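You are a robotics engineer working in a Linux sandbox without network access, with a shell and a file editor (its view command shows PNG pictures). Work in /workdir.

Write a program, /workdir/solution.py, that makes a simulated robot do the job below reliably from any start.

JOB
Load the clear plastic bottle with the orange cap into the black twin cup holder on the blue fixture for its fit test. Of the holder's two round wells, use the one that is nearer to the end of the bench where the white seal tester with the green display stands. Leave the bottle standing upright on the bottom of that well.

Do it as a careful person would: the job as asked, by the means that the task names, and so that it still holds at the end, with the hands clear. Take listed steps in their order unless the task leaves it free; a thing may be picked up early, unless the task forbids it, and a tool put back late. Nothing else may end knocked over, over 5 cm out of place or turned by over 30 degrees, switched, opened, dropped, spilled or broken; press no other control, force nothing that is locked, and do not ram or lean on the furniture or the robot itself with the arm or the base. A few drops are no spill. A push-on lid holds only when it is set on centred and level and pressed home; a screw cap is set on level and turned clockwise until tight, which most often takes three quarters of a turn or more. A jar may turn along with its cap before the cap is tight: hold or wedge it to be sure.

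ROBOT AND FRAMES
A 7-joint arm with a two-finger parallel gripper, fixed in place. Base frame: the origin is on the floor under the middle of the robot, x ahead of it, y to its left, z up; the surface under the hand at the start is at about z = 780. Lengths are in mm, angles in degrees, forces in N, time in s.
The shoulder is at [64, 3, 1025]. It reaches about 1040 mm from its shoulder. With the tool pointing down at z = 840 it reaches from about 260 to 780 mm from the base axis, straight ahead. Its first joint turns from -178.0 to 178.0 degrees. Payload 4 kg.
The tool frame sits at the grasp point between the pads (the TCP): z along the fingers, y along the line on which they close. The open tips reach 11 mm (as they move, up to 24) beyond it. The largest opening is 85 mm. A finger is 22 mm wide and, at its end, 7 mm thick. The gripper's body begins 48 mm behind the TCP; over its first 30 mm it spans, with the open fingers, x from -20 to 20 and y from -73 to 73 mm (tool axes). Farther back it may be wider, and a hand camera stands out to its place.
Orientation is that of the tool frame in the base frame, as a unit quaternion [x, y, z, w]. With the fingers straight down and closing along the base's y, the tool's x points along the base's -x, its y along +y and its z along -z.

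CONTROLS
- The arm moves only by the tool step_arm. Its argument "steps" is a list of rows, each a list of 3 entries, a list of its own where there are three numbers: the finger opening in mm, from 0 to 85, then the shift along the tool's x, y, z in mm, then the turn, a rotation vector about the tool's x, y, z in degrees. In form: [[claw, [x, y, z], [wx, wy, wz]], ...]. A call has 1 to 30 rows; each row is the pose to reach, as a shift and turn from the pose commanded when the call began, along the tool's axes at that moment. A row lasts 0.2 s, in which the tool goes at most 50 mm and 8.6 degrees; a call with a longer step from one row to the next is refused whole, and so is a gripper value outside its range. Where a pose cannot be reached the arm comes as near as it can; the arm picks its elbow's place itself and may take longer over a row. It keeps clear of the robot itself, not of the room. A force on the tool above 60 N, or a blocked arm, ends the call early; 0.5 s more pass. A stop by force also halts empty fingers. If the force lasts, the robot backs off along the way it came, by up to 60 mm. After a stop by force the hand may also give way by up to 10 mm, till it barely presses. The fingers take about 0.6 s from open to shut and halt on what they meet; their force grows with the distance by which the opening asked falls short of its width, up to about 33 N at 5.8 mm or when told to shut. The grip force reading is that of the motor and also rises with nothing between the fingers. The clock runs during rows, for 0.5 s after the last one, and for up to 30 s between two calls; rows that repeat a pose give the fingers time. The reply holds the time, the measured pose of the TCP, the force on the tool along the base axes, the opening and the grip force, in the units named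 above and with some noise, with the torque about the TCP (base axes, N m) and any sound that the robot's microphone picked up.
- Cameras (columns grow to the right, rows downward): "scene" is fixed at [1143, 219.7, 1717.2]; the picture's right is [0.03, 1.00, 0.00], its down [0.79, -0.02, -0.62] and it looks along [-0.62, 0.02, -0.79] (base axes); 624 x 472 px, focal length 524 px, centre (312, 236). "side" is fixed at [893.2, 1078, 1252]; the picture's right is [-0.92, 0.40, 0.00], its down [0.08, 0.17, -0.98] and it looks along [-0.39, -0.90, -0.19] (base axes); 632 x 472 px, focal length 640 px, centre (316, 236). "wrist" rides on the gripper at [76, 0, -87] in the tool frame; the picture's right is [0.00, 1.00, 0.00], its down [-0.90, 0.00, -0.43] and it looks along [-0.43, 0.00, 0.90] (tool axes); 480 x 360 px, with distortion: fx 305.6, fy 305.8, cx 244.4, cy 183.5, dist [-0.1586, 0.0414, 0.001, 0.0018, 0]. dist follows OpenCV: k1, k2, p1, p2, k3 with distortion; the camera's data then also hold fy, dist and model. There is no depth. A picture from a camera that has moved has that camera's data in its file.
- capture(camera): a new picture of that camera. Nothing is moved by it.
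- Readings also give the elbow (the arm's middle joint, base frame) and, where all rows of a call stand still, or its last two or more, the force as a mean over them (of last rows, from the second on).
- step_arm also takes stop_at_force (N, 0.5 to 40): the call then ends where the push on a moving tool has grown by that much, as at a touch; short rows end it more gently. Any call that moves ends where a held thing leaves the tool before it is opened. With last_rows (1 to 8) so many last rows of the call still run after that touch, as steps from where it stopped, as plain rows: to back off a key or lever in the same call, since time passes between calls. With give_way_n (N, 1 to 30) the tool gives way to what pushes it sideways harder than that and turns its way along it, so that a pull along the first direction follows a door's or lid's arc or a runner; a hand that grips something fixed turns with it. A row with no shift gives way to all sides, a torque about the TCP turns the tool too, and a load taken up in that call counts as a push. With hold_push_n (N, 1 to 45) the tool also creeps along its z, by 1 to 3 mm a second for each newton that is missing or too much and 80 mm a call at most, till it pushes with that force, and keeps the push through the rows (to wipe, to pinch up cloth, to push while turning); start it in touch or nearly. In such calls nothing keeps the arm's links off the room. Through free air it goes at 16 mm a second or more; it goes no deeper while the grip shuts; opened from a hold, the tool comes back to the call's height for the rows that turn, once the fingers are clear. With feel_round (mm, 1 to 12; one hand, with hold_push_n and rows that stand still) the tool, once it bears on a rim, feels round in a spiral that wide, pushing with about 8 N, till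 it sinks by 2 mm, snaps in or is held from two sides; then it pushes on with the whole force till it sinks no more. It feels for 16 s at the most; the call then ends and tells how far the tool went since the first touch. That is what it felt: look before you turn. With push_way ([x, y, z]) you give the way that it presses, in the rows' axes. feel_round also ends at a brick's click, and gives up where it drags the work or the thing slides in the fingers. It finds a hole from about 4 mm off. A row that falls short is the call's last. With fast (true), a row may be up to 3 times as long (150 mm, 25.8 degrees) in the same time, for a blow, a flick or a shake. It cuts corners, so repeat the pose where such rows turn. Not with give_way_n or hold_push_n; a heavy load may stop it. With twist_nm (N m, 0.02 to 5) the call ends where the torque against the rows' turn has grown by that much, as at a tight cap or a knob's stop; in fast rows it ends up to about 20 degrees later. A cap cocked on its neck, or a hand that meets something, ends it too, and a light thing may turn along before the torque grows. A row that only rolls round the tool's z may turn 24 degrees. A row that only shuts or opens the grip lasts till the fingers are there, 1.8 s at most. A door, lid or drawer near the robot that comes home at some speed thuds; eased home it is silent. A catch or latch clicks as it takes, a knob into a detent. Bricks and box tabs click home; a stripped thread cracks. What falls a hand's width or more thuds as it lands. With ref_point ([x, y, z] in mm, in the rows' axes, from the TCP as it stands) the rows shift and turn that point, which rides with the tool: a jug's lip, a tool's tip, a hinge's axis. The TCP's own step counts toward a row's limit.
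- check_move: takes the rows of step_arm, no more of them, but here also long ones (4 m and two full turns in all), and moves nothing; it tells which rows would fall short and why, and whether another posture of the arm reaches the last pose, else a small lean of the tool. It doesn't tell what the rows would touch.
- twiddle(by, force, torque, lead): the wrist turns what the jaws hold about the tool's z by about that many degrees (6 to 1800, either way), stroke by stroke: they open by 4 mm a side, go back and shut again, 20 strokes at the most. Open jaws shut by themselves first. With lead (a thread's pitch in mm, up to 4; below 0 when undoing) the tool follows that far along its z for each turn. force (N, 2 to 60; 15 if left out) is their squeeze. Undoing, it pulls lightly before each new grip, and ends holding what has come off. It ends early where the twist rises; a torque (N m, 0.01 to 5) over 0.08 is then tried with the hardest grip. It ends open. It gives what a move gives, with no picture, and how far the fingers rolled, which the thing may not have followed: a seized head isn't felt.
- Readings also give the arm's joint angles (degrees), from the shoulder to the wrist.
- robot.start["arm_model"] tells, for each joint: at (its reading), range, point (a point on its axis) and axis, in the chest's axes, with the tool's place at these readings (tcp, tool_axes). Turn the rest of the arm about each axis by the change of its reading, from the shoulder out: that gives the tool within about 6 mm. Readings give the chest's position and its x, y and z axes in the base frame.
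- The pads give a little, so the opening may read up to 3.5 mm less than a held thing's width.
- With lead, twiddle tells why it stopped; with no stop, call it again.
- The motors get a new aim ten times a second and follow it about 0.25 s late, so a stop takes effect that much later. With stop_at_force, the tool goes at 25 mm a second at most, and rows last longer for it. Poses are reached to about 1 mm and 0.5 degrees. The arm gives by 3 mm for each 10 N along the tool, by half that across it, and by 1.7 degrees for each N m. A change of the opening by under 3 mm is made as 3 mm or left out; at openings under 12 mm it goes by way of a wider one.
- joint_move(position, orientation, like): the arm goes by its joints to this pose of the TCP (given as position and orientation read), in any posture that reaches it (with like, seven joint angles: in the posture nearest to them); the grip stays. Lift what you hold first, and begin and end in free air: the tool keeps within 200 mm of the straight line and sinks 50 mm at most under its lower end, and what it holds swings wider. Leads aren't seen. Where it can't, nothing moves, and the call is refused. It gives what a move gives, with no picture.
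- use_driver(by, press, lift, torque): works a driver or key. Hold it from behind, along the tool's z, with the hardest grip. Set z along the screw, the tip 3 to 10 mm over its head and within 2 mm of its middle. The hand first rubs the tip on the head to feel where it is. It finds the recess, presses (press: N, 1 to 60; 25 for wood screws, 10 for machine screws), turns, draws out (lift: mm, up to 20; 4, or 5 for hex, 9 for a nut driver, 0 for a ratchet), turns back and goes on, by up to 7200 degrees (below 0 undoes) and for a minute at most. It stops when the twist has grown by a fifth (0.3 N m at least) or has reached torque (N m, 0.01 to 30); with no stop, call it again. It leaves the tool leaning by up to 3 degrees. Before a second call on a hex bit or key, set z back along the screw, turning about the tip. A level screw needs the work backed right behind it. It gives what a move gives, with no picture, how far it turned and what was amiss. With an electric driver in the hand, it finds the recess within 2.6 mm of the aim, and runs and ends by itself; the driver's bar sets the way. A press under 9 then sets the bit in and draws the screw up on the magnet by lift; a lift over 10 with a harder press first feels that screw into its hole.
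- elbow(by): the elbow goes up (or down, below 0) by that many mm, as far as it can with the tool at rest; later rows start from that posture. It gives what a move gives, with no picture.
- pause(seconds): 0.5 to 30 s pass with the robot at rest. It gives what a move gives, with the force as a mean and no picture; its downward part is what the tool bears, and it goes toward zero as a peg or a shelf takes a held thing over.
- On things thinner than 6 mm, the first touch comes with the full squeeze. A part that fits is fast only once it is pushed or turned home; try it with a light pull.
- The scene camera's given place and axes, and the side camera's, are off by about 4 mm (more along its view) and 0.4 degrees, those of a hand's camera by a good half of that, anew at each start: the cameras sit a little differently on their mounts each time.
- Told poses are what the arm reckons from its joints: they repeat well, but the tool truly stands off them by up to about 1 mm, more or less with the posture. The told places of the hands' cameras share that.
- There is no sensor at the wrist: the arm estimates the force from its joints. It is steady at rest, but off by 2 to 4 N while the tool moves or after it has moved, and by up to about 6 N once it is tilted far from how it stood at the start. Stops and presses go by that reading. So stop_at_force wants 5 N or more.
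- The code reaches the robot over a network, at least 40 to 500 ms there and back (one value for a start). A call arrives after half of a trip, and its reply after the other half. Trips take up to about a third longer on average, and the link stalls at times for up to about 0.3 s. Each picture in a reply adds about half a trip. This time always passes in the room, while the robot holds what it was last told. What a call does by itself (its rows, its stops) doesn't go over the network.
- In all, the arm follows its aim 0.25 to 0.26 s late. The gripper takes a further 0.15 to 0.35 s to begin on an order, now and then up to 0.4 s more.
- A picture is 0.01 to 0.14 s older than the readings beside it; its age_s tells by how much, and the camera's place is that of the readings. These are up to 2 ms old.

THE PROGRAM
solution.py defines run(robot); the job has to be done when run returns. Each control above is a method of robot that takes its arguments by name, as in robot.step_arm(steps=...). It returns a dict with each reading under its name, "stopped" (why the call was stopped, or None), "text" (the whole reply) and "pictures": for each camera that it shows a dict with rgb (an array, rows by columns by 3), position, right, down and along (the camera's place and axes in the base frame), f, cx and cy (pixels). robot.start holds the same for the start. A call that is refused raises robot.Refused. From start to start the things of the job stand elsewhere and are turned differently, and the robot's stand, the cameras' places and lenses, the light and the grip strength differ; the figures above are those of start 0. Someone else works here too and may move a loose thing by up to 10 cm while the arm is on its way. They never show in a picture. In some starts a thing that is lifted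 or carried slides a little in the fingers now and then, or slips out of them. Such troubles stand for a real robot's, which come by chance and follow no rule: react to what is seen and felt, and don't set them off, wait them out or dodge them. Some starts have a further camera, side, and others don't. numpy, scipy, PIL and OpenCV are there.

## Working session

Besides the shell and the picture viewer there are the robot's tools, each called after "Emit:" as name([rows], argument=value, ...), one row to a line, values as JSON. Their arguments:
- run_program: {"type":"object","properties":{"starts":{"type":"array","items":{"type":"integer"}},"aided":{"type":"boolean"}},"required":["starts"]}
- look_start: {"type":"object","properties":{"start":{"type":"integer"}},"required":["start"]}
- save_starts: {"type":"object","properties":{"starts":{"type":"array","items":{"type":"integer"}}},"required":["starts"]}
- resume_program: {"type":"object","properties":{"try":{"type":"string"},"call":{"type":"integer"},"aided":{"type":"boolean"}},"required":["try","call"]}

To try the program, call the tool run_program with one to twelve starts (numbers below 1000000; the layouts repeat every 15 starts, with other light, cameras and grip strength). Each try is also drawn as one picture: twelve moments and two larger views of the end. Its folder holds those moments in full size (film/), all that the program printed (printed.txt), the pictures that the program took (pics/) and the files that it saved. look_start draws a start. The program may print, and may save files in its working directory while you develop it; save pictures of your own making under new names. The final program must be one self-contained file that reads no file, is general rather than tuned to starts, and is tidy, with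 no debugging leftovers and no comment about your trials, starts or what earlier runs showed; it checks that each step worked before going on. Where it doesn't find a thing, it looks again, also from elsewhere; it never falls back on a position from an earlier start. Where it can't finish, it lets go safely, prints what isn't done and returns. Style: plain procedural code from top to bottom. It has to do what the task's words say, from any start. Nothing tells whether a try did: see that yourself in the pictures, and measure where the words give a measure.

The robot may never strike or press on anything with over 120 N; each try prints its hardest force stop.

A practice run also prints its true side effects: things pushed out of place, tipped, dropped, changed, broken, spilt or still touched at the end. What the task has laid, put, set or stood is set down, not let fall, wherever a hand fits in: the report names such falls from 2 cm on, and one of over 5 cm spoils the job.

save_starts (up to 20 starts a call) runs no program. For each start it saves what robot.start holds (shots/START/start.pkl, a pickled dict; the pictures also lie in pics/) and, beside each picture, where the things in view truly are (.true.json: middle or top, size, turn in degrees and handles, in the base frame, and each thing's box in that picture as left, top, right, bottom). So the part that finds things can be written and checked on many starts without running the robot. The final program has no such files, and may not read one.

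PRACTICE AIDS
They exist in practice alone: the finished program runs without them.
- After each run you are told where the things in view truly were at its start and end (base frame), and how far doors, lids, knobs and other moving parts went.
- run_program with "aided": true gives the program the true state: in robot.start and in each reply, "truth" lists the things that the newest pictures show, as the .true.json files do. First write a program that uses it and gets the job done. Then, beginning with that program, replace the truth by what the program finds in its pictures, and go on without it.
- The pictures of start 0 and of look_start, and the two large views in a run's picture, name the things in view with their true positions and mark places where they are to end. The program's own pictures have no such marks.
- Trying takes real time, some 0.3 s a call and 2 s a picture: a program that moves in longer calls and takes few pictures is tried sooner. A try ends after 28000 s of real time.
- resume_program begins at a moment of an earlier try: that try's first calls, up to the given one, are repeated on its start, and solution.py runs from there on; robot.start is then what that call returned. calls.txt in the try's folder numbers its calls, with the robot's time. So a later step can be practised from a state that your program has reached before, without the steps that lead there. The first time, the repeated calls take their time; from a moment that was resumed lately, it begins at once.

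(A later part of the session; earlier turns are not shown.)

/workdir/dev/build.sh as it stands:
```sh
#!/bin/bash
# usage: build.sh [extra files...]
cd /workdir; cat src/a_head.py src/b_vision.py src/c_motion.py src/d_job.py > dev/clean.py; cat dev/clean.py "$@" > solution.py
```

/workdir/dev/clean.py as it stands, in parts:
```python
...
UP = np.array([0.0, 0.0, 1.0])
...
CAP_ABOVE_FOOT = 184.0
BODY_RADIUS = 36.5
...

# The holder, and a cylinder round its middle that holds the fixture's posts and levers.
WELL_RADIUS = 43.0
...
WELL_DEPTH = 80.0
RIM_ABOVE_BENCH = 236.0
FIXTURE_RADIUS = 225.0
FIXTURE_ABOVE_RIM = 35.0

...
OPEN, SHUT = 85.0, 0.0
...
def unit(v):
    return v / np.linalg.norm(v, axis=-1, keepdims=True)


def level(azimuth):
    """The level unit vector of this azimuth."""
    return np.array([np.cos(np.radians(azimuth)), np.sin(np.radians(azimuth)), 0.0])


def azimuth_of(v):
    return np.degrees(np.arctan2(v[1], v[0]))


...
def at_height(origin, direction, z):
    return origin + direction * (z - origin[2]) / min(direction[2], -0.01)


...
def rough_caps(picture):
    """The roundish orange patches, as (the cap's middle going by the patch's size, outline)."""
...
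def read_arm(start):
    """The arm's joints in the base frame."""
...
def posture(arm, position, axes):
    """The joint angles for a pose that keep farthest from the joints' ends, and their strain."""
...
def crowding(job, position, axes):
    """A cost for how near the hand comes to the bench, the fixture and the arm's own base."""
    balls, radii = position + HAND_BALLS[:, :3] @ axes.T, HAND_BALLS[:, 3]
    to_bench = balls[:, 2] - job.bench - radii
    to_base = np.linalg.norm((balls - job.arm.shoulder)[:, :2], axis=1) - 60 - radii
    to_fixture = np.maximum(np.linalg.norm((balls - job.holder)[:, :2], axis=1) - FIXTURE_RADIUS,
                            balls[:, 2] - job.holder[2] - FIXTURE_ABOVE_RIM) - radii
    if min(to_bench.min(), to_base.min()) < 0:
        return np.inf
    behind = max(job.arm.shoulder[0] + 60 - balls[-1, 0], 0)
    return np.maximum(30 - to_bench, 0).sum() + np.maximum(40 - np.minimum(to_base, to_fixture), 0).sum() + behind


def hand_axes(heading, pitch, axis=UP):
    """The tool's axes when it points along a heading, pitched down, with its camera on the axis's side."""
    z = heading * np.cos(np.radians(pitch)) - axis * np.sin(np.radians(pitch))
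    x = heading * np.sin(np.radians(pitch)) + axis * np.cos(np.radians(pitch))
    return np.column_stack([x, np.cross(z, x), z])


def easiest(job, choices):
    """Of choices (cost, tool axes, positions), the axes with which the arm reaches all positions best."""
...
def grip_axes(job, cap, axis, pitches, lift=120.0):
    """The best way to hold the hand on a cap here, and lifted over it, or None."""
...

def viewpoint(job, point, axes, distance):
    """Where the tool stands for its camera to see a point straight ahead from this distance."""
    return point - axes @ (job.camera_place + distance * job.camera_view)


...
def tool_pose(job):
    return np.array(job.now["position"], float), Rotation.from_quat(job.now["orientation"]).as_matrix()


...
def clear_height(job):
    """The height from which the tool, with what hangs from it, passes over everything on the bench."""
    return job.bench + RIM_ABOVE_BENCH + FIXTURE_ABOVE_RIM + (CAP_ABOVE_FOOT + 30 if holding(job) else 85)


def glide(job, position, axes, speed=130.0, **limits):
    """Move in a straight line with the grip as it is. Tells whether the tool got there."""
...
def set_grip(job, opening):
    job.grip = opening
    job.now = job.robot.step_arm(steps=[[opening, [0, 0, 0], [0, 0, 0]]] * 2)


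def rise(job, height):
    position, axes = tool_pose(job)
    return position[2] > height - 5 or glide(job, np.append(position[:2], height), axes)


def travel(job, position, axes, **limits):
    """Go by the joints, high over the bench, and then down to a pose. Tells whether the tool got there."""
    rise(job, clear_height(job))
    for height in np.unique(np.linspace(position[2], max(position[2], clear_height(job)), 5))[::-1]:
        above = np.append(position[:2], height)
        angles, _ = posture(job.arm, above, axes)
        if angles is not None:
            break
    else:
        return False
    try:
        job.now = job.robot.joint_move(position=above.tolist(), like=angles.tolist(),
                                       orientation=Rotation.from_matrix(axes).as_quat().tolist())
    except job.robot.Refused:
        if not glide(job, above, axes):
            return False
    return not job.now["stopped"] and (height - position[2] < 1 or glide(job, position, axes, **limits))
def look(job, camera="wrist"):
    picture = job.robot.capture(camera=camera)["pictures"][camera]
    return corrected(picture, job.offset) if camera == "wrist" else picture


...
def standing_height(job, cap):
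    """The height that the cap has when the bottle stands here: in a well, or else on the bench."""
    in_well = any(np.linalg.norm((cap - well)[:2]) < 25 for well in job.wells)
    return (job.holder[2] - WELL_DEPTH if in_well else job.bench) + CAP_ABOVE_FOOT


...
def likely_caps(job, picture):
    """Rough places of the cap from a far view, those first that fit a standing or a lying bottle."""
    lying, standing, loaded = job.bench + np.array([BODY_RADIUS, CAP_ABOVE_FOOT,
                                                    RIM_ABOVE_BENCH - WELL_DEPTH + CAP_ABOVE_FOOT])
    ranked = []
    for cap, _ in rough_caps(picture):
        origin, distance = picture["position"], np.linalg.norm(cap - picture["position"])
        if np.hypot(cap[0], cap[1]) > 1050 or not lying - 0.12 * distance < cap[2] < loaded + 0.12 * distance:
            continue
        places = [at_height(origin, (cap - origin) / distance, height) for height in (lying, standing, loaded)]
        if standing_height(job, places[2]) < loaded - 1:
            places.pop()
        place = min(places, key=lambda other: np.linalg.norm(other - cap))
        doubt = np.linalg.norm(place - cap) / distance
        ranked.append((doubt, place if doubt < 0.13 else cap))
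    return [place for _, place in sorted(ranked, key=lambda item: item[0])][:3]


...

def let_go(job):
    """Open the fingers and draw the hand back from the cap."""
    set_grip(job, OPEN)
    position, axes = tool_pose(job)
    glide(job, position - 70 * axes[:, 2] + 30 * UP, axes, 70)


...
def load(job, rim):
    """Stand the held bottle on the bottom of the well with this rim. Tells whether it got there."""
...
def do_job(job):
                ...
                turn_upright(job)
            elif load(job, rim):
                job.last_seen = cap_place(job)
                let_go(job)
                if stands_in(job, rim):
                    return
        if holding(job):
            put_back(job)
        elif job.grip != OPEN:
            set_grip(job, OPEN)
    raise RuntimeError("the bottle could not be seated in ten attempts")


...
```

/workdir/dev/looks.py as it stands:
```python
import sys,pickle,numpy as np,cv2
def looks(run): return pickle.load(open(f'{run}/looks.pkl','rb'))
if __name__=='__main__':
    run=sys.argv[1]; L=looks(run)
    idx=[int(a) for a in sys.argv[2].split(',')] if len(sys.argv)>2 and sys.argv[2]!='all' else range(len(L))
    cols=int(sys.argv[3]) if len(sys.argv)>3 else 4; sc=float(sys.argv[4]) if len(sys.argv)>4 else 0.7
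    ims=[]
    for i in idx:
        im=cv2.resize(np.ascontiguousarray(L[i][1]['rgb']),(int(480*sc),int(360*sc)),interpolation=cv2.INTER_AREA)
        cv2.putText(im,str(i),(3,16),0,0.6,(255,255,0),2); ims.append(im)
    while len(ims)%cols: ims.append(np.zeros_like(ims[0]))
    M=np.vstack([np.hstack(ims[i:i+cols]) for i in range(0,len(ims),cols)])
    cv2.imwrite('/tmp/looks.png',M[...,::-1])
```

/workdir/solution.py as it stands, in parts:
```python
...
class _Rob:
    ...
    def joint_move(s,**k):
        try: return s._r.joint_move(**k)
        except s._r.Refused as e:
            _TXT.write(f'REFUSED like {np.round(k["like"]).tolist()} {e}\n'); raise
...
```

```bash
cd /workdir && cat src/b_vision.py
```

```text
# ---------------------------------------------------------------- geometry and cameras

def unit(v):
    return v / np.linalg.norm(v, axis=-1, keepdims=True)


def level(azimuth):
    """The level unit vector of this azimuth."""
    return np.array([np.cos(np.radians(azimuth)), np.sin(np.radians(azimuth)), 0.0])


def azimuth_of(v):
    return np.degrees(np.arctan2(v[1], v[0]))


def circle(count):
    angles = np.linspace(0, 2 * np.pi, count, endpoint=False)
    return np.column_stack([np.cos(angles), np.sin(angles)])


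def pinhole(picture, points):
    """Where points lie in an ideal camera of focal length 1, and their depths."""
    offset = points - picture["position"]
    depth = offset @ picture["along"]
    across = np.stack([offset @ picture["right"], offset @ picture["down"]], -1)
    return across / np.maximum(depth, 1.0)[..., None], depth


def lens(picture):
    focal = np.array([picture["f"], picture.get("fy", picture["f"])])
    return focal, np.array([picture["cx"], picture["cy"]]), np.array(picture.get("dist", np.zeros(5)), float)


def project(picture, points):
    """The pixels of points; those behind the camera or far out of its view land off the picture."""
    ideal, depth = pinhole(picture, points)
    focal, centre, (k1, k2, p1, p2, k3) = lens(picture)
    x, y = ideal[..., 0], ideal[..., 1]
    r = x * x + y * y
    gain = 1 + k1 * r + k2 * r ** 2 + k3 * r ** 3
    bent = np.stack([x * gain + 2 * p1 * x * y + p2 * (r + 2 * x * x),
                     y * gain + 2 * p2 * x * y + p1 * (r + 2 * y * y)], -1)
    return np.where(((depth > 1) & (r < 2))[..., None], bent * focal + centre, -1000.0)


def undistort(picture, pixels):
    focal, centre, dist = lens(picture)
    bent = ((np.reshape(pixels, (-1, 2)) - centre) / focal)[:, None]
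    until = (cv2.TERM_CRITERIA_COUNT, 20, 0)
    return cv2.undistortPointsIter(bent, np.eye(3), dist, None, None, until)[:, 0]


def ray(picture, ideal):
    return unit(ideal[0] * picture["right"] + ideal[1] * picture["down"] + picture["along"])


def at_height(origin, direction, z):
    return origin + direction * (z - origin[2]) / min(direction[2], -0.01)


def sample(image, pixels, outside=0.0):
    return ndimage.map_coordinates(image, [pixels[..., 1], pixels[..., 0]], order=1, cval=outside)


def channels(picture, blur=0.8):
    """Red, green and blue, and the brightness of the light things in the picture."""
    rgb = cv2.GaussianBlur(picture["rgb"].astype(np.float32), (0, 0), blur)
    return rgb[..., 0], rgb[..., 1], rgb[..., 2], float(np.percentile(rgb[..., 1], 90))


def blobs(mask, least):
    """The connected patches of a mask that have at least so many pixels."""
    count, labels, stats, _ = cv2.connectedComponentsWithStats(mask.astype(np.uint8))
    return [labels == i for i in range(1, count) if stats[i, cv2.CC_STAT_AREA] >= least]


def plane_grid(xs, ys, z):
    x, y = np.meshgrid(xs, ys, indexing="ij")
    return np.stack([x, y, np.full(x.shape, z)], -1)


def camera_axes(picture):
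    return np.array([picture["right"], picture["down"], picture["along"]])


def camera_offset(pictures, tool_position, tool_axes):
    """How far the hand camera sits off its told place, along its own axes, and how clearly that showed.

    The open fingers stand still in all the pictures, while the room behind them blurs in their mean.
    The tool's pose is that of the first picture.
    """
    camera = pictures[0]
    grey = np.log(ndimage.gaussian_filter(np.mean([p["rgb"] for p in pictures], axis=(0, 3)), 0.7) + 10)
    pad = [[x, 0, PAD_TIP] for x in np.linspace(-6, 7, 20)] + [[PAD_FLANK, 0, z] for z in np.linspace(-22, 0, 20)]
    edge = np.vstack([np.add(pad, [0, side * OPEN / 2, 0]) for side in (-1, 1)])
    outward = np.array(([[0, 0, 1]] * 20 + [[-1, 0, 0]] * 20) * 2)

    def contrast(offset, gap):
        origin = tool_position - (offset @ camera_axes(camera))[..., None, :]
        outer, inner = [sample(grey, project(camera, origin + (edge + side * gap * outward) @ tool_axes.T))
                        for side in (1, -1)]
        steps = np.tanh(outer - inner).reshape(*offset.shape[:-1], 4, -1).mean(-1)
        return np.sqrt(np.maximum(steps, 0)).mean(-1)

    trials = np.mgrid[-8:9:1.0, -8:9:1.0, -16:17:1.0].reshape(3, -1).T
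    offset = trials[contrast(trials, 1.2).argmax()]
    fit = optimize.minimize(lambda trial: -contrast(trial, 0.7), offset, method="Nelder-Mead",
                            options={"initial_simplex": np.vstack([offset, offset + 0.7 * np.eye(3)]), "xatol": 0.03})
    return fit.x, -fit.fun


def corrected(picture, offset):
    return {**picture, "position": picture["position"] + offset @ camera_axes(picture)}


# ---------------------------------------------------------------- seeing the holder

def rough_holder(picture, bench):
    """A black patch at the holder's height with blue under it, or None."""
    red, green, blue, light = channels(picture)
    is_blue = (blue > 1.6 * red + 8) & (blue > 1.3 * green)
    is_black = (np.maximum(red, blue) < 0.3 * light) & ~is_blue
    grid = plane_grid(np.arange(150, 1150, 10.0), np.arange(-900, 900, 10.0), bench + RIM_ABOVE_BENCH)
    black = ndimage.gaussian_filter(sample(is_black.astype(float), project(picture, grid)), 5)
    posts = ndimage.gaussian_filter(sample(is_blue.astype(float), project(picture, grid - 100 * UP)), 12)
    score = black * np.minimum(posts / 0.05, 1)
    best = np.unravel_index(score.argmax(), score.shape)
    return grid[best] if score[best] > 0.35 else None


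def black_shades(picture):
    """The picture with its dark shades stretched, and how far each pixel counts as part of a black thing."""
    red, green, blue, light = channels(picture, 1.0)
    grey = (red + green + blue) * 60 / light
    black = ndimage.minimum_filter((grey < 75) & (blue < red + 15), 5)
    return np.sqrt(grey + 2), black.astype(float)


def well_pair(place):
    """The middles of the two rims for a holder at x, y, z and azimuth."""
    return [place[:3] + side * level(place[3]) * WELL_SPACING / 2 for side in (-1, 1)]


def search_wells(picture, near):
    """The holder's x, y, z and azimuth from the best pair of dark rings round a rough place."""
    shade, black = black_shades(picture)
    step, span = 2.0, np.arange(-200, 201, 2.0)
    reach = np.arange(-25, 26) * step
    dx, dy = np.meshgrid(reach, reach, indexing="ij")
    radius = np.hypot(dx, dy) + 1e-6
    ring = np.exp(-0.5 * ((radius - WELL_RADIUS) / 2.0) ** 2)
    ring /= ring.sum()
    best_score, best_place = -np.inf, None
    for rise in np.arange(-45, 46, 15.0):
        grid = plane_grid(near[0] + span, near[1] + span, near[2] + rise)
        pixels = project(picture, grid)
        gx, gy = np.gradient(ndimage.gaussian_filter(sample(shade, pixels), 0.8))
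        weight = ndimage.minimum_filter(sample(black, pixels), 3) / (np.hypot(gx, gy) + 0.15)
        rings = (cv2.filter2D(gx * weight, -1, ring * dx / radius)
                 + cv2.filter2D(gy * weight, -1, ring * dy / radius))
        for azimuth in range(0, 180, 3):
            half = np.round(level(azimuth)[:2] * WELL_SPACING / 2 / step).astype(int)
            one, other = np.roll(rings, half, (0, 1)), np.roll(rings, -half, (0, 1))
            pair = one + other + np.minimum(one, other)
            top = np.unravel_index(pair.argmax(), pair.shape)
            if pair[top] > best_score:
                best_score, best_place = pair[top], np.append(grid[top], azimuth)
    return best_place


def fit_wells(pictures, place):
    """Fit both rims to all pictures. Gives the holder's place and the contrast of its fainter rim."""
    shades = [black_shades(picture) for picture in pictures]
    outward = np.column_stack([circle(90), np.zeros(90)])

    def contrasts(trial, gap):
        rims = np.array(well_pair(trial))[:, None]
        total = np.zeros(2)
        for picture, (shade, black) in zip(pictures, shades):
            outer = project(picture, rims + outward * (WELL_RADIUS + gap))
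            inner = project(picture, rims + outward * (WELL_RADIUS - gap))
            total += (np.tanh(sample(shade, outer) - sample(shade, inner)) * sample(black, outer)).mean(1)
        return total / len(pictures)

    for gap in (4.0, 1.5):
        simplex = np.vstack([place, place + gap * np.eye(4)])
        place = optimize.minimize(lambda trial: -contrasts(trial, gap).sum(), place, method="Nelder-Mead",
                                  options={"initial_simplex": simplex, "xatol": 0.05, "fatol": 1e-4}).x
    return place, contrasts(place, 2.5).min()


# ---------------------------------------------------------------- seeing the seal tester

def see_display(picture, bench):
    """Where the tester's display is, a bright green strip beside a white housing, or None."""
    red, green, blue, light = channels(picture)
    excess = green - np.maximum(red, blue)
    white = (np.minimum(red, blue) > 0.7 * green) & (np.abs(red - green) < 0.2 * green) & (green > 0.75 * light)
    is_green = ndimage.binary_closing((excess > 0.1 * light) & (excess > 0.15 * green))
    for blob in blobs(is_green, 15):
        rows, columns = np.nonzero(blob)
        narrow, long = np.sqrt(np.linalg.eigvalsh(np.cov(columns, rows)) + 0.1)
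        around = ndimage.distance_transform_edt(~blob) < 12
        if long > 2 * narrow and np.percentile(green[blob], 90) > 0.6 * light and white[around].mean() > 0.1:
            direction = ray(picture, undistort(picture, [columns.mean(), rows.mean()])[0])
            place = at_height(picture["position"], direction, bench + DISPLAY_ABOVE_BENCH)
            if np.hypot(place[0], place[1]) < 2500:
                return place
    return None


# ---------------------------------------------------------------- seeing the bottle

def orange_outlines(picture):
    """The outline of each orange patch, as points of the ideal camera."""
    red, green, blue, _ = channels(picture, 0.7)
    chroma = red - blue
    orange = (chroma > 0.48 * red + 6) & (green > 0.3 * red) & (green < 0.68 * red)
    spokes, across = circle(48), np.linspace(-3, 3, 25)
    outlines = []
    for blob in blobs(ndimage.binary_fill_holes(ndimage.binary_closing(orange)), 40):
        middle = np.array(ndimage.center_of_mass(blob))[::-1]
        along = np.arange(0, 2 * np.sqrt(blob.sum()), 0.5)
        inside = sample(blob.astype(float), middle + spokes[:, None] * along[:, None]) > 0.5
        radii = (inside * along).max(1)
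        profile = sample(chroma, middle + spokes[:, None] * (radii[:, None] + across)[..., None], np.nan)
        high, low = profile[:, :3].mean(1), profile[:, -3:].mean(1)
        sharp = np.isfinite(profile).all(1) & (high > low + 12)
        if sharp.sum() >= 24:
            share = ((profile[sharp] - low[sharp, None]) / (high - low)[sharp, None]).clip(0, 1).mean(1)
            edge = radii[sharp] + across[0] + share * (across[-1] - across[0])
            outlines.append(undistort(picture, middle + spokes[sharp] * edge[:, None]))
    return outlines


def cap_misfit(picture, outline, cap, axis):
    """How far each point of an outline is off for a cap at this place, in the ideal camera.

    The shaded side of the cap may not look orange, so the outline may run anywhere between the edge of
    the cap's top and its whole silhouette.
    """
    first = unit(np.cross(axis, [0.6, 0.7, 0.3]))
    ring = CAP_RADIUS * circle(32) @ np.array([first, np.cross(axis, first)])
    normals = circle(90).T
    top, base = [(pinhole(picture, cap + ring + side * axis * CAP_HEIGHT / 2)[0] @ normals).max(0)
                 for side in (1, -1)]
    beyond_top = (outline @ normals - top).max(1)
    beyond_all = (outline @ normals - np.maximum(top, base)).max(1)
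    return 0.96 * (np.maximum(beyond_all, 0) + np.minimum(beyond_top, 0)) + 0.04 * beyond_all


def fit_cap(sightings, cap, axis):
    """Fit the cap's middle to pairs of picture and outline. Also gives the mean misfit in mm."""
    def misfit(middle):
        return np.concatenate([cap_misfit(picture, outline, middle, axis) * np.linalg.norm(cap - picture["position"])
                               for picture, outline in sightings])

    fit = optimize.least_squares(misfit, cap, loss="soft_l1", f_scale=0.2, x_scale=10.0, max_nfev=60)
    return fit.x, np.abs(fit.fun).mean()


def rough_caps(picture):
    """The roundish orange patches, as (the cap's middle going by the patch's size, outline)."""
    found = []
    for outline in orange_outlines(picture):
        spread = outline @ circle(36).T
        widths = spread.max(0) - spread.min(0)
        middle = (outline.max(0) + outline.min(0)) / 2
        distance = 2.1 * CAP_RADIUS / widths.max() * np.sqrt(1 + middle @ middle)
        if widths.min() > 0.35 * widths.max():
            found.append((picture["position"] + ray(picture, middle) * distance, outline))
    return found


def body_contrast(picture, cap, axes):
    """For each axis, how well the two flanks of the bottle's body show as edges in the picture."""
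    grey = np.log(channels(picture)[1] + 10)
    middles = cap - axes[:, None] * np.linspace(50, 170, 25)[:, None]
    sideways = unit(np.cross(axes[:, None], middles - picture["position"]))
    flanks = []
    for side in (-1, 1):
        outer, inner = [sample(grey, project(picture, middles + side * sideways * (BODY_RADIUS + gap)), np.nan)
                        for gap in (3, -3)]
        flanks.append(np.nan_to_num(np.tanh((outer - inner) / 0.25)).mean(1))
    return np.minimum(*flanks) + np.mean(flanks, 0)


def triangulate(sightings):
    """The point nearest to the rays through the outlines' middles, and by how much it misses them."""
    origins = np.array([picture["position"] for picture, _ in sightings])
    rays = [ray(picture, (outline.max(0) + outline.min(0)) / 2) for picture, outline in sightings]
    across = np.array([np.eye(3) - np.outer(direction, direction) for direction in rays])
    point = np.linalg.solve(across.sum(0), np.einsum("nij,nj->i", across, origins))
    return point, np.linalg.norm(np.einsum("nij,nj->ni", across, point - origins), axis=1).max()


def fallen_axis(pictures, cap, bench):
    """The axis of a bottle that does not stand, and how well its body shows along it."""
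    axes = np.array([level(azimuth) * np.cos(rise) + UP * np.sin(rise)
                     for rise in np.radians(np.arange(-12, 90, 3)) for azimuth in np.arange(0, 360, 1.5)])
    if cap[2] < bench + BODY_RADIUS + 20:
        axes = axes[np.abs(axes[:, 2]) < 0.01]
    else:
        axes = axes[cap[2] - CAP_ABOVE_FOOT * axes[:, 2] - BODY_RADIUS * np.sqrt(1 - axes[:, 2] ** 2) > bench - 10]
    contrast = np.mean([body_contrast(picture, cap, axes) for picture in pictures], 0)
    return axes[contrast.argmax()], contrast.max()
```

View /workdir/start0/pics/000_scene.png

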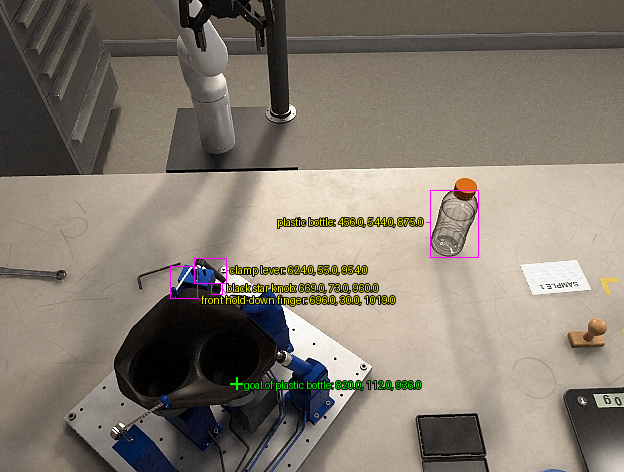

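```bash
cd /workdir && cat dev/trace.py dev/drop.py dev/drop2.py dev/tr.sh dev/summ.sh; ls runs | tail -30; ls shots; cat shots/0/pics/*scene*.true.json | head -150
```

```text
import pickle as _pickle, functools as _ft, time as _time
_LOG=[]; _TXT=open('trace.txt','w'); _depth=[0]
def _short(v):
    if isinstance(v,np.ndarray): return str(np.round(v[:,2] if v.shape==(3,3) else v,2 if np.abs(v).max()<=1.01 else 1).tolist()) if v.size<10 else '..'
    if isinstance(v,(tuple,list)): return '('+','.join(_short(x) for x in v)+')'
    if isinstance(v,dict): return 'pic'
    if isinstance(v,SimpleNamespace): return ''
    if isinstance(v,(float,np.floating)): return f'{v:.2f}'
    return str(v)
def _wrap(name):
    f=globals()[name]
    @_ft.wraps(f)
    def g(*a,**k):
        _depth[0]+=1
        try: r=f(*a,**k)
        finally: _depth[0]-=1
        job=a[0] if a and isinstance(a[0],SimpleNamespace) and hasattr(a[0],'now') else None
        extra=''
        if job is not None and name in('glide','travel','set_grip'):
            n=job.now;extra=f" @{n['time']} {n['position']} w{n['grip_width']} F{n['force']} q{np.round(n['joint angles']).astype(int).tolist()} {(n['stopped'] or '')[:90]} {n.get('sound','')}"
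        if job is not None and name=='check_hold': extra=' inhand '+_short(job.cap_in_hand)
        if name=='look': _LOG.append((len(_LOG),r,job.now));extra=f' #{len(_LOG)-1}'
        args=','.join(_short(x) for x in a[1:]) if job is not None else ''
        _TXT.write(' '*_depth[0]+f'{name}({args}) -> {_short(r)}{extra}\n');_TXT.flush()
        return r
    globals()[name]=g
for _n in 'rough_holder fit_wells see_display camera_offset triangulate fallen_axis glide travel set_grip look view_holder find_tester measure_cap inspect likely_caps find_bottle take_hold check_hold carry_over lower_onto turn_upright put_back load stands_in grip_axes'.split(): _wrap(_n)
_run=run
class _Rob:
    def __init__(s,r): s._r=r
    def __getattr__(s,n): return getattr(s._r,n)
    def joint_move(s,**k):
        try: return s._r.joint_move(**k)
        except s._r.Refused as e:
            _TXT.write(f'REFUSED like {np.round(k["like"]).tolist()} {e}\n'); raise
def run(robot):
    try: _run(_Rob(robot))
    finally: _pickle.dump(_LOG,open('looks.pkl','wb'))


import zlib as _zlib
_carry_over=carry_over; _dropped=[False]
DROP_RANGE=(0.85,1.0)
def carry_over(job, foot, axes):
    if _dropped[0]: return _carry_over(job, foot, axes)
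    _dropped[0]=True
    rng=np.random.default_rng(_zlib.crc32(job.robot.start['pictures']['wrist']['rgb'].tobytes()))
    share=rng.uniform(*DROP_RANGE); tilt=rng.normal(0,1,2)
    rise(job, clear_height(job)-(100 if share<0.2 else 0))
    p,A=tool_pose(job); goal=np.append(foot[:2],p[2])
    B=Rotation.from_rotvec([tilt[0],tilt[1],0],degrees=True).as_matrix()@A
    glide(job,p+(goal-p)*share,B)
    d=B.T@unit(goal-p)*4
    job.now=job.robot.step_arm(steps=[[60,(d*k).tolist(),[0,0,0]] for k in (1,2,3)])
    set_grip(job,SHUT)
    print('HARNESS dropped at share',round(share,2),'tilt',tilt.round(0))
    _TXT.write(f'DROP {share} {tilt}\n')
    return False
_look=look
def look(job,camera='wrist'):
    r=job.robot.capture(camera=camera); pic=r['pictures'][camera]
    pic=corrected(pic,job.offset) if camera=='wrist' else pic
    tr={t.get('name'):t for t in r.get('truth',[])} if isinstance(r.get('truth'),list) else r.get('truth')
    _LOG.append((len(_LOG),pic,job.now,tr))
    b=[(k,v.get('centre')) for k,v in (tr or {}).items() if k in('plastic bottle','bottle cap')]
    _TXT.write(' '*_depth[0]+f'look {camera} #{len(_LOG)-1} {b}\n')
    return pic


import zlib as _zlib
_carry_over2=_carry_over
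def carry_over(job, foot, axes):
    if _dropped[0]: return _carry_over2(job, foot, axes)
    _dropped[0]=True
    k=int(round((foot[1]-12)/50))+(3 if foot[0]>850 else 0)
    other=max(job.wells,key=lambda w:np.linalg.norm((w-foot)[:2]))
    spot=[foot,np.append(other[:2],foot[2]),foot+[-14,-12,0],foot+[-45,-50,0]][k]
    _carry_over2(job,spot,axes)
    set_grip(job,OPEN); set_grip(job,SHUT)
    print('HARNESS dropped, mode',k); _TXT.write(f'DROP {k}\n')
    return False
#!/bin/bash
sed -n '/^DROP/,$p' $1/trace.txt | grep -v "fit_cap\|grip_axes" | sed 's/ w[0-9.]* F\[[^]]*\]//; s/plastic bottle/b/; s/bottle cap/c/; s/\.0\b//g' | cut -c1-${3:-190} | head -${2:-40}
#!/bin/bash
for d in "$@"; do echo $d $(grep -h "camera_offset" $d/trace.txt | sed 's/.*-> //') hold $(grep -h check_hold $d/trace.txt | sed 's/.*inhand//') none=$(grep -c 'measure_cap.*None' $d/trace.txt) takes=$(grep -c ^take_hold $d/trace.txt) left=$(grep -c 'left the tool' $d/trace.txt) lowers=$(grep -c 'lower_onto' $d/trace.txt); done
009_start15
009_start18
009_start27
009_start28
009_start29
009_start30
009_start31
009_start32
009_start33
009_start34
009_start35
009_start36
010_start0
010_start1
010_start11
010_start2
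010_start4
010_start8
011_start0
011_start2
011_start5
011_start8
012_start12
012_start3
012_start5
012_start9
013_start1
013_start2
013_start3
013_start9
0
1
10
11
12
13
14
15
16
17
18
19
2
20
21
22
23
24
25
26
27
28
29
3
30
31
32
33
34
4
5
6
7
8
9
{"time_s": 0.0, "things": [{"name": "plastic bottle", "centre": [456.0, 544.0, 875.0], "size": [73.0, 73.0, 191.0], "yaw": -162.0, "tilt": 0, "foot_top_z": [780.0, 971.0], "box": [430, 190, 478, 257]}, {"name": "front cup well", "top": [820.0, 112.0, 936.0], "size": [78.0, 78.0], "yaw": -129.0}, {"name": "clamp lever", "centre": [624.0, 55.0, 954.0], "handles": [[623.0, 66.0, 934.0]], "moves": "turns", "axis": [-0.97, 0.26, 0.0], "pivot": [638.0, 40.0, 973.0], "now": 0.0, "shut_open": [0.0, 75.0], "box": [194, 258, 226, 283]}, {"name": "front hold-down finger", "centre": [696.0, 30.0, 1019.0], "handles": [[714.0, 21.0, 1027.0]], "moves": "turns", "axis": [0.0, 0.0, -1.0], "pivot": [665.0, 43.0, 981.0], "now": 0.0, "shut_open": [0.0, 80.0], "box": [170, 266, 197, 298]}, {"name": "black star knob", "centre": [669.0, 73.0, 960.0], "handles": [[670.0, 75.0, 960.0]], "moves": "turns", "axis": [0.26, 0.97, 0.0], "pivot": [667.0, 65.0, 960.0], "now": 0.0, "shut_open": [0.0, 270.0], "box": [211, 283, 222, 294]}, {"name": "brass thumb screw", "centre": [636.0, 47.0, 921.0], "handles": [[635.0, 48.0, 921.0]], "moves": "turns", "axis": [-0.97, 0.26, 0.0], "pivot": [643.0, 46.0, 921.0], "now": 0.0, "shut_open": [0.0, 360.0]}, {"name": "front probe tip", "centre": [725.0, 96.0, 1004.0], "moves": "slides", "axis": [-0.4, 0.5, -0.77], "now": 3.2, "shut_open": [0.0, 4.0]}]}
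```

```bash
cd /workdir && dev/tr.sh runs/013_start2 45 230; cat dev/test_plan.py dev/test_fallen.py; ls runs/013_start2 runs/013_start2/film
```

```text
DROP 2
load([819.3, 111.5, 1015.7]) -> False
set_grip(85.00) -> None @59.8 [804.4, 97.3, 1264.6] q[8, 28, 22, 59, -55, 51, 53]  
 look wrist #10 [('b', [970, 265, 818])]
 look scene #11 [('b', [970, 265, 818])]
 likely_caps(pic) -> ([923.8, 194.2, 816.2])
   glide([818.4, 169.9, 1111],[0.63, 0.14, -0.77]) -> True @64.8 [818, 169.9, 1111.6] q[12, 39, 0, 52, 0, 49, 0]  
  travel([818.4, 169.9, 1111],[0.63, 0.14, -0.77]) -> True @64.8 [818, 169.9, 1111.6] q[12, 39, 0, 52, 0, 49, 0]  
  look wrist #12 [('b', [970, 265, 818]), ('c', [922, 190, 821])]
  glide([806.6, 247.4, 1135.7],[0.63, 0.14, -0.77]) -> True @66.7 [807.2, 248.1, 1135.6] q[22, 41, 3, 43, 3, 56, -8]  
  look wrist #13 [('b', [970, 265, 818]), ('c', [922, 190, 821])]
  glide([841.7, 91.3, 1135.7],[0.63, 0.14, -0.77]) -> True @69.1 [842.3, 90.5, 1135.7] q[3, 41, -3, 43, -4, 56, 9]  
  look wrist #14 [('b', [970, 265, 818]), ('c', [922, 190, 821])]
  triangulate() -> ([921.5, 192, 824.2],0.71)
  fallen_axis() -> ([-0.54, -0.84, 0],1.70)
 inspect([923.8, 194.2, 816.2]) -> ([921.5, 192, 824.2],[-0.54, -0.84, 0])
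find_bottle() -> ([921.5, 192, 824.2],[-0.54, -0.84, 0])
 travel([921.5, 192, 944.2],[0.52, 0.26, -0.81]) -> False @78.7 [916.1, 153.9, 1000.5] q[7, 71, 2, 2, -12, 73, -113] the force on the tool passed its limit at 77 N (the readings are from after the stop); the 
take_hold([921.5, 192, 824.2],[-0.54, -0.84, 0]) -> False
   glide([916.1, 153.9, 1135.7],[0.52, 0.24, -0.82]) -> False @80.1 [924.1, 155.8, 1011.7] q[6, 70, 5, 2, -16, 72, -113]  
   glide([818.1, 168.4, 1111.3],[0.63, 0.14, -0.77]) -> True @87.6 [817.8, 168.6, 1110.2] q[12, 39, -1, 52, 1, 49, 0]  
  travel([818.1, 168.4, 1111.3],[0.63, 0.14, -0.77]) -> True @87.6 [817.8, 168.6, 1110.2] q[12, 39, -1, 52, 1, 49, 0]  
  look wrist #15 [('b', [970, 265, 818]), ('c', [922, 190, 821])]
 inspect([921.5, 192, 824.2]) -> None
 look wrist #16 [('b', [970, 265, 818]), ('c', [922, 190, 821])]
 look scene #17 [('b', [970, 265, 818]), ('c', [922, 190, 821])]
 likely_caps(pic) -> ()
 likely_caps(pic) -> ()
  glide([817.8, 168.6, 1135.7],[0.63, 0.14, -0.77]) -> True @89.3 [818.1, 168.3, 1136.5] q[12, 39, -1, 47, 1, 54, 0]  
 travel([406.4, 199.9, 1259.7],[0.61, 0.35, -0.71]) -> True @92.6 [405.8, 199.8, 1260] q[28, -18, -1, 98, -1, 54, 1]  
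 look wrist #18 [('b', [970, 265, 818])]
 look scene #19 [('b', [970, 265, 818])]
 likely_caps(pic) -> ([925, 190.7, 816.2])
   glide([819.5, 166.9, 1111],[0.63, 0.14, -0.77]) -> True @97.3 [819, 167.4, 1112] q[13, 39, 1, 52, 0, 50, 0]  
  travel([819.5, 166.9, 1111],[0.63, 0.14, -0.77]) -> True @97.3 [819, 167.4, 1112] q[13, 39, 1, 52, 0, 50, 0]  
  look wrist #20 [('b', [970, 265, 818]), ('c', [922, 190, 821])]
 inspect([925, 190.7, 816.2]) -> None
 likely_caps(pic) -> ()
  glide([819, 167.4, 1135.7],[0.63, 0.14, -0.77]) -> True @98.5 [819.3, 167.8, 1135.2] q[13, 39, 1, 47, 0, 54, 0]  
 travel([229, 362.4, 1259.7],[0.3, 0.64, -0.71]) -> True @101.8 [229, 362, 1259.6] q[63, -18, -1, 98, -1, 55, 1]  
 look wrist #21 [('b', [970, 265, 818])]
 look scene #22 [('b', [970, 265, 818])]
 likely_caps(pic) -> ()
 likely_caps(pic) -> ()
 travel([390, -0.1, 1259.7],[0.71, 0, -0.71]) -> True @105.8 [389.6, -0.2, 1259.8] q[-1, -27, 0, 102, 0, 60, 1]  
import sys,pickle,time; sys.path.insert(0,'dev')
from clean import *
st=pickle.load(open('shots/0/start.pkl','rb'))
camera, facing = st["pictures"]["wrist"], Rotation.from_quat(st["orientation"]).as_matrix()
job=SimpleNamespace(arm=read_arm(st),bench=780.,holder=np.array([826,13,1016.]),side=1,camera_place=facing.T @ (camera["position"] - st["position"]),camera_view=facing.T @ camera["along"])
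for h in [(456,544,964),(372,236,964),(444,99,964),(329,198,964),(250,224,964),(200,150,964),(250,60,964),(540,20,964),(520,640,964),(220,620,964),(820,62,1120),(883,-86,1120),(250,200,816),(700,450,816),(500,-200,816)]:
    rough=np.array(h,float)
    distance, outward = max(380, job.bench + 460 - rough[2]), azimuth_of(rough - job.arm.shoulder)
    views = [(abs(turn) / 3 + abs(pitch - 50) / 2, hand_axes(level(outward + turn), pitch)) for turn in range(-60, 61, 20) for pitch in (30, 50, 65)]
    axes = easiest(job, [(cost, axes, [viewpoint(job, rough, axes, distance)]) for cost, axes in views])
    v=viewpoint(job,rough,axes,distance); q=posture(job.arm,v,axes)
    g=grip_axes(job,rough,UP,(30,)) if h[2]>900 else None
    print(h,v.round(),round(np.degrees(np.arcsin(-axes[2,2]))),q[0].round(), None if g is None else (round(azimuth_of(g[:,2])),[None if (a:=posture(job.arm,rough+UP*z,g)[0]) is None else a.round().astype(int).tolist() for z in (172,0)]))
import sys,pickle,time; sys.path.insert(0,'dev')
from clean import *
from looks import looks
for s,sets in ((0,[(10,11,12),(13,14,15),(16,17,18)]),(2,[(10,11,12),(13,14,15),(16,17,18)]),(8,[(10,11,12)]),(1,[(10,11,12)])):
    L=looks(f'runs/010_start{s}')
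    for idx in sets:
        tr=L[idx[0]][3]; c=np.array(tr['bottle cap']['centre']); ax=unit(c-np.array(tr['plastic bottle']['centre']))
        S=[]
        for i in idx:
            f=[it for it in rough_caps(L[i][1]) if np.linalg.norm(it[0]-c)<120]
            if f: S.append((L[i][1],f[0][1]))
        p,m=triangulate(S); a,con=fallen_axis([x[0] for x in S],p,780)
        print(s,len(S),(p-c).round(1),round(m,1),round(np.degrees(np.arccos(a@ax)),1),round(con,2))
st=pickle.load(open('shots/0/start.pkl','rb'))
job=SimpleNamespace(arm=read_arm(st),bench=780.,holder=np.array([826,13,1016.]),side=1)
for h in [(456,544),(372,236),(329,333),(444,99),(395,123),(329,198),(372,142),(294,350),(421,157),(363,424),(250,224),(439,344),(250,100),(300,60)]:
    out=[]
    for pitch in (0,15,30):
        t=time.time(); a=grip_axes(job,np.array([*h,964.]),UP,[pitch],290)
        out.append(None if a is None else (round(azimuth_of(a[:,2])),round(posture(job.arm,np.array([*h,964.]),a)[1]),round(time.time()-t,1)))
    print(h,out)
runs/013_start2:
calls.txt
film
film.png
looks.pkl
pics
printed.txt
solution.py
trace.txt

runs/013_start2/film:
00_0s.png
01_14s.png
02_32s.png
03_45s.png
04_60s.png
05_67s.png
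06_87s.png
07_93s.png
08_102s.png
09_109s.png
10_117s.png
11_119s.png
```

```bash
cd /workdir && dev/tr.sh runs/013_start3 30 230; python3 - <<'E'
import json,glob
for s in range(15):
    t={}
    for f in glob.glob(f'shots/{s}/pics/*.true.json'):
        for x in json.load(open(f))['things']: t[x['name']]=x.get('centre') or x.get('top')
    print(s,{k:v for k,v in t.items() if k in('plastic bottle','front cup well','rear cup well','clamp lever','front hold-down finger','rear hold-down finger')})
print(t.keys())
E
```

```text
DROP 3
load([869.6, 10.9, 1017.7]) -> False
set_grip(85.00) -> None @60.2 [824.8, -37.9, 1266.2] q[-3, 28, 13, 58, -39, 42, 39]  
 look wrist #10 [('b', [825, -37, 1111]), ('c', [825, -37, 1201])]
 look scene #11 [('b', [825, -37, 1111]), ('c', [825, -37, 1201])]
 likely_caps(pic) -> ()
 likely_caps(pic) -> ()
 travel([406.5, 200, 1261.7],[0.61, 0.35, -0.71]) -> True @63.2 [405.7, 199.8, 1262.4] q[28, -18, -1, 98, -1, 54, 1]  
 look wrist #12 [('b', [825, -37, 1111])]
 look scene #13 [('b', [825, -37, 1111])]
 likely_caps(pic) -> ()
 likely_caps(pic) -> ()
 travel([229.1, 362.5, 1261.7],[0.3, 0.64, -0.71]) -> True @65.7 [229.1, 362.4, 1261.8] q[62, -18, -2, 98, -1, 55, 1]  
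 look wrist #14 [('b', [825, -37, 1111])]
 look scene #15 [('b', [825, -37, 1111])]
 likely_caps(pic) -> ([731.2, 657, 818.2])
   glide([653.3, 580.9, 1112.9],[0.46, 0.45, -0.77]) -> True @71 [652.4, 581.1, 1113.7] q[45, 50, 2, 31, -2, 60, 0]  
  travel([653.3, 580.9, 1112.9],[0.46, 0.45, -0.77]) -> True @71 [652.4, 581.1, 1113.7] q[45, 50, 2, 31, -2, 60, 0]  
  look wrist #16 [('b', [825, -37, 1111]), ('c', [700, 810, 1000])]
 inspect([731.2, 657, 818.2]) -> None
 likely_caps(pic) -> ()
  glide([652.4, 581.1, 1137.7],[0.46, 0.45, -0.76]) -> True @72 [652.2, 581, 1136.8] q[45, 51, 2, 23, -2, 66, 0]  
 travel([390.1, -0, 1261.7],[0.71, 0, -0.71]) -> True @76.3 [389.3, -0.5, 1262] q[-1, -28, 0, 102, 0, 60, 0]  
 look wrist #17 [('b', [825, -37, 1111]), ('c', [825, -37, 1201])]
 look scene #18 [('b', [825, -37, 1111]), ('c', [825, -37, 1201])]
 likely_caps(pic) -> ()
 likely_caps(pic) -> ()
REFUSED like [-30, -18, 0, 98, -0, 55, 1] it found no way there; nothing moved
  glide([406.5, -200, 1261.7],[0.61, -0.35, -0.71]) -> True @78.9 [407.5, -200, 1260.5] q[-14, -18, 9, 98, 8, 56, -7]  
 travel([406.5, -200, 1261.7],[0.61, -0.35, -0.71]) -> True @78.9 [407.5, -200, 1260.5] q[-14, -18, 9, 98, 8, 56, -7]  
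0 {'plastic bottle': [456.0, 544.0, 875.0], 'front cup well': [820.0, 112.0, 936.0], 'clamp lever': [624.0, 55.0, 954.0], 'front hold-down finger': [696.0, 30.0, 1019.0]}
1 {'plastic bottle': [372.0, 236.0, 875.0], 'front cup well': [820.0, 62.0, 936.0], 'clamp lever': [624.0, 5.0, 954.0], 'front hold-down finger': [696.0, -20.0, 1019.0]}
2 {'plastic bottle': [329.0, 333.0, 875.0], 'front cup well': [820.0, 112.0, 936.0], 'clamp lever': [624.0, 55.0, 954.0], 'front hold-down finger': [696.0, 30.0, 1019.0]}
3 {'plastic bottle': [444.0, 99.0, 875.0], 'front cup well': [870.0, 12.0, 936.0], 'clamp lever': [674.0, -45.0, 954.0], 'front hold-down finger': [746.0, -70.0, 1019.0]}
4 {'plastic bottle': [395.0, 123.0, 875.0]}
5 {'plastic bottle': [329.0, 198.0, 875.0], 'clamp lever': [624.0, 5.0, 954.0], 'front hold-down finger': [696.0, -20.0, 1019.0]}
6 {'plastic bottle': [372.0, 142.0, 875.0], 'front cup well': [820.0, 62.0, 936.0], 'clamp lever': [624.0, 5.0, 954.0], 'front hold-down finger': [696.0, -20.0, 1019.0]}
7 {'plastic bottle': [360.0, 232.0, 875.0], 'front cup well': [820.0, 62.0, 936.0]}
8 {'plastic bottle': [294.0, 350.0, 875.0], 'front cup well': [820.0, 62.0, 936.0], 'clamp lever': [624.0, 5.0, 954.0], 'front hold-down finger': [696.0, -20.0, 1019.0]}
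9 {'plastic bottle': [421.0, 157.0, 875.0], 'front cup well': [820.0, 12.0, 936.0], 'clamp lever': [624.0, -45.0, 954.0], 'front hold-down finger': [696.0, -70.0, 1019.0]}
10 {'plastic bottle': [370.0, 228.0, 875.0], 'front cup well': [820.0, 62.0, 936.0]}
11 {'plastic bottle': [363.0, 424.0, 875.0], 'front cup well': [820.0, 62.0, 936.0], 'clamp lever': [624.0, 5.0, 954.0], 'front hold-down finger': [696.0, -20.0, 1019.0]}
12 {'plastic bottle': [250.0, 224.0, 875.0], 'front cup well': [820.0, 112.0, 936.0], 'clamp lever': [624.0, 55.0, 954.0], 'front hold-down finger': [696.0, 30.0, 1019.0]}
13 {'plastic bottle': [405.0, 159.0, 875.0]}
14 {'plastic bottle': [439.0, 344.0, 875.0]}
dict_keys(['plastic bottle', 'bottle cap'])
```

```bash
cd /workdir && python3 - <<'E'
import re
def sub(path, old, new):
    s=open(path).read(); assert s.count(old)==1,(path,old[:60],s.count(old)); open(path,'w').write(s.replace(old,new))
sub('src/a_head.py','''# The holder, and a cylinder round its middle that holds the fixture's posts and levers.''','''# The holder, and cylinders round its middle that hold the fixture's posts and its levers.''')
sub('src/a_head.py','''FIXTURE_RADIUS = 225.0
''','''POSTS_RADIUS, LEVERS_RADIUS = 165.0, 225.0
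''')
sub('src/c_motion.py','''    to_fixture = np.maximum(np.linalg.norm((balls - job.holder)[:, :2], axis=1) - FIXTURE_RADIUS,
                            balls[:, 2] - job.holder[2] - FIXTURE_ABOVE_RIM) - radii
    if min(to_bench.min(), to_base.min()) < 0:
        return np.inf
''','''    beside, over = np.linalg.norm((balls - job.holder)[:, :2], axis=1), balls[:, 2] - job.holder[2] - FIXTURE_ABOVE_RIM
    to_posts, to_levers = [np.maximum(beside - radius, over) - radii for radius in (POSTS_RADIUS, LEVERS_RADIUS)]
    if min(to_bench.min(), to_base.min(), to_posts.min()) < 0:
        return np.inf
''')
sub('src/c_motion.py','np.minimum(to_base, to_fixture)','np.minimum(to_base, to_levers)')
sub('src/c_motion.py','''def viewpoint(job,''','''def overhead(job, position, axes, height):
    """The place at a height over a pose, drawn in as far as the arm's reach needs, and its joint angles or None."""
    above, outward = np.append(position[:2], height), (position - job.arm.shoulder) * [1, 1, 0]
    for inward in np.arange(0, max(np.linalg.norm(outward) - 500, 1), 20):
        angles, _ = posture(job.arm, above - inward * unit(outward), axes)
        if angles is not None:
            return above - inward * unit(outward), angles
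    return above, None


def viewpoint(job,''')
s=open('src/c_motion.py').read()
a=s.index('def rise(job'); b=s.index('def look(job')
s=s[:a]+'''def rise(job, height):
    position, axes = tool_pose(job)
    return position[2] > height - 5 or glide(job, overhead(job, position, axes, height)[0], axes)


def travel(job, position, axes, **limits):
    """Go by the joints, high over the bench, and then down to a pose. Tells whether the tool got there."""
    rise(job, clear_height(job))
    above, angles = overhead(job, position, axes, max(position[2], clear_height(job)))
    if angles is None or tool_pose(job)[0][2] < clear_height(job) - 25:
        return False
    try:
        job.now = job.robot.joint_move(position=above.tolist(), like=angles.tolist(),
                                       orientation=Rotation.from_matrix(axes).as_quat().tolist())
    except job.robot.Refused:
        if not glide(job, above, axes):
            return False
    return not job.now["stopped"] and (np.allclose(above, position) or glide(job, position, axes, **limits))


'''+s[b:]
open('src/c_motion.py','w').write(s)
sub('src/d_job.py','''    """The height that the cap has when the bottle stands here: in a well, or else on the bench."""
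    in_well = any(np.linalg.norm((cap - well)[:2]) < 25 for well in job.wells)
    return (job.holder[2] - WELL_DEPTH if in_well else job.bench) + CAP_ABOVE_FOOT
''','''    """The height that the cap has when the bottle stands here: on the bench, on the holder or in a well."""
    from_well = min(np.linalg.norm((cap - well)[:2]) for well in job.wells)
    if from_well > 2 * WELL_RADIUS:
        return job.bench + CAP_ABOVE_FOOT
    return job.holder[2] + CAP_ABOVE_FOOT - (WELL_DEPTH if from_well < 25 else 0)
''')
sub('src/d_job.py','''    lying, standing, loaded = job.bench + np.array([BODY_RADIUS, CAP_ABOVE_FOOT,
                                                    RIM_ABOVE_BENCH - WELL_DEPTH + CAP_ABOVE_FOOT])
    ranked = []
    for cap, _ in rough_caps(picture):
        origin, distance = picture["position"], np.linalg.norm(cap - picture["position"])
        if np.hypot(cap[0], cap[1]) > 1050 or not lying - 0.12 * distance < cap[2] < loaded + 0.12 * distance:
            continue
        places = [at_height(origin, (cap - origin) / distance, height) for height in (lying, standing, loaded)]
        if standing_height(job, places[2]) < loaded - 1:
            places.pop()
        place = min(places, key=lambda other: np.linalg.norm(other - cap))
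''','''    lying = job.bench + BODY_RADIUS
    standing = np.array([job.bench, job.holder[2] - WELL_DEPTH, job.holder[2]]) + CAP_ABOVE_FOOT
    ranked = []
    for cap, _ in rough_caps(picture):
        origin, distance = picture["position"], np.linalg.norm(cap - picture["position"])
        if np.hypot(cap[0], cap[1]) > 1050 or not lying - 0.12 * distance < cap[2] < standing[2] + 0.12 * distance:
            continue
        places = [at_height(origin, unit(cap - origin), height) for height in (lying, *standing)]
        places[1:] = [place for place in places[1:] if abs(standing_height(job, place) - place[2]) < 1]
        place = min(places, key=lambda other: np.linalg.norm(other - cap))
''')
sub('src/d_job.py','''        elif job.grip != OPEN:
            set_grip(job, OPEN)
''','''        else:
            let_go(job)
''')
E
dev/build.sh && awk 'length>120{print FILENAME": "FNR": "length}' solution.py
cat > dev/test_grid.py <<'E'
import sys,pickle,time; sys.path.insert(0,'dev')
from clean import *
st=pickle.load(open('shots/0/start.pkl','rb'))
camera, facing = st["pictures"]["wrist"], Rotation.from_quat(st["orientation"]).as_matrix()
job=SimpleNamespace(arm=read_arm(st),bench=780.,holder=np.array([826,13,1016.]),side=1,camera_place=facing.T @ (camera["position"] - st["position"]),camera_view=facing.T @ camera["along"])
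for x in range(150,581,60):
    row=[]
    for y in range(0,661,60):
        cap=np.array([x,y,964.])
        distance, outward = 380, azimuth_of(cap - job.arm.shoulder)
        views = [(abs(turn) / 3 + abs(pitch - 50) / 2, hand_axes(level(outward + turn), pitch)) for turn in range(-60, 61, 20) for pitch in (30, 50, 65)]
        va = easiest(job, [(cost, axes, [viewpoint(job, cap, axes, distance)]) for cost, axes in views])
        v='V' if va is None else ('v' if overhead(job,(p:=viewpoint(job,cap,va,380)),va,max(p[2],1136))[1] is None else '.')
        g=grip_axes(job,cap,UP,(30,))
        if g is None: row.append(v+'G  '); continue
        a,q=overhead(job,cap,g,1136); b,q2=overhead(job,cap,g,1265)
        row.append(v+'.'+('A' if q is None else 'a' if np.linalg.norm((a-cap)[:2])>1 else '.')+('B' if q2 is None else 'b' if np.linalg.norm((b-cap)[:2])>1 else '.'))
    print(x,' '.join(row),flush=True)
E
time python3 dev/test_grid.py
```

```text
150 VG   VG   V..B .... .... .... .... .... .... .... .... ....
210 V..B V... .... .... .... .... .... .... .... .... .... ....
270 .... .... .... .... .... .... .... .... .... .... .... ....
330 .... .... .... .... .... .... .... .... .... .... .... ....
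390 .... .... .... .... .... .... .... .... .... .... .... ....
450 .... .... .... .... .... .... .... .... .... .... .... ....
510 .... .... .... .... .... .... .... .... .... .... .... ....
570 .... .... .... .... .... .... .... .... .... .... .... ....
real	0m12.262s
user	0m12.220s
sys	0m0.112s
```

```bash
cd /workdir && dev/build.sh dev/trace.py dev/drop.py dev/drop2.py
```

```text
(no output)
```

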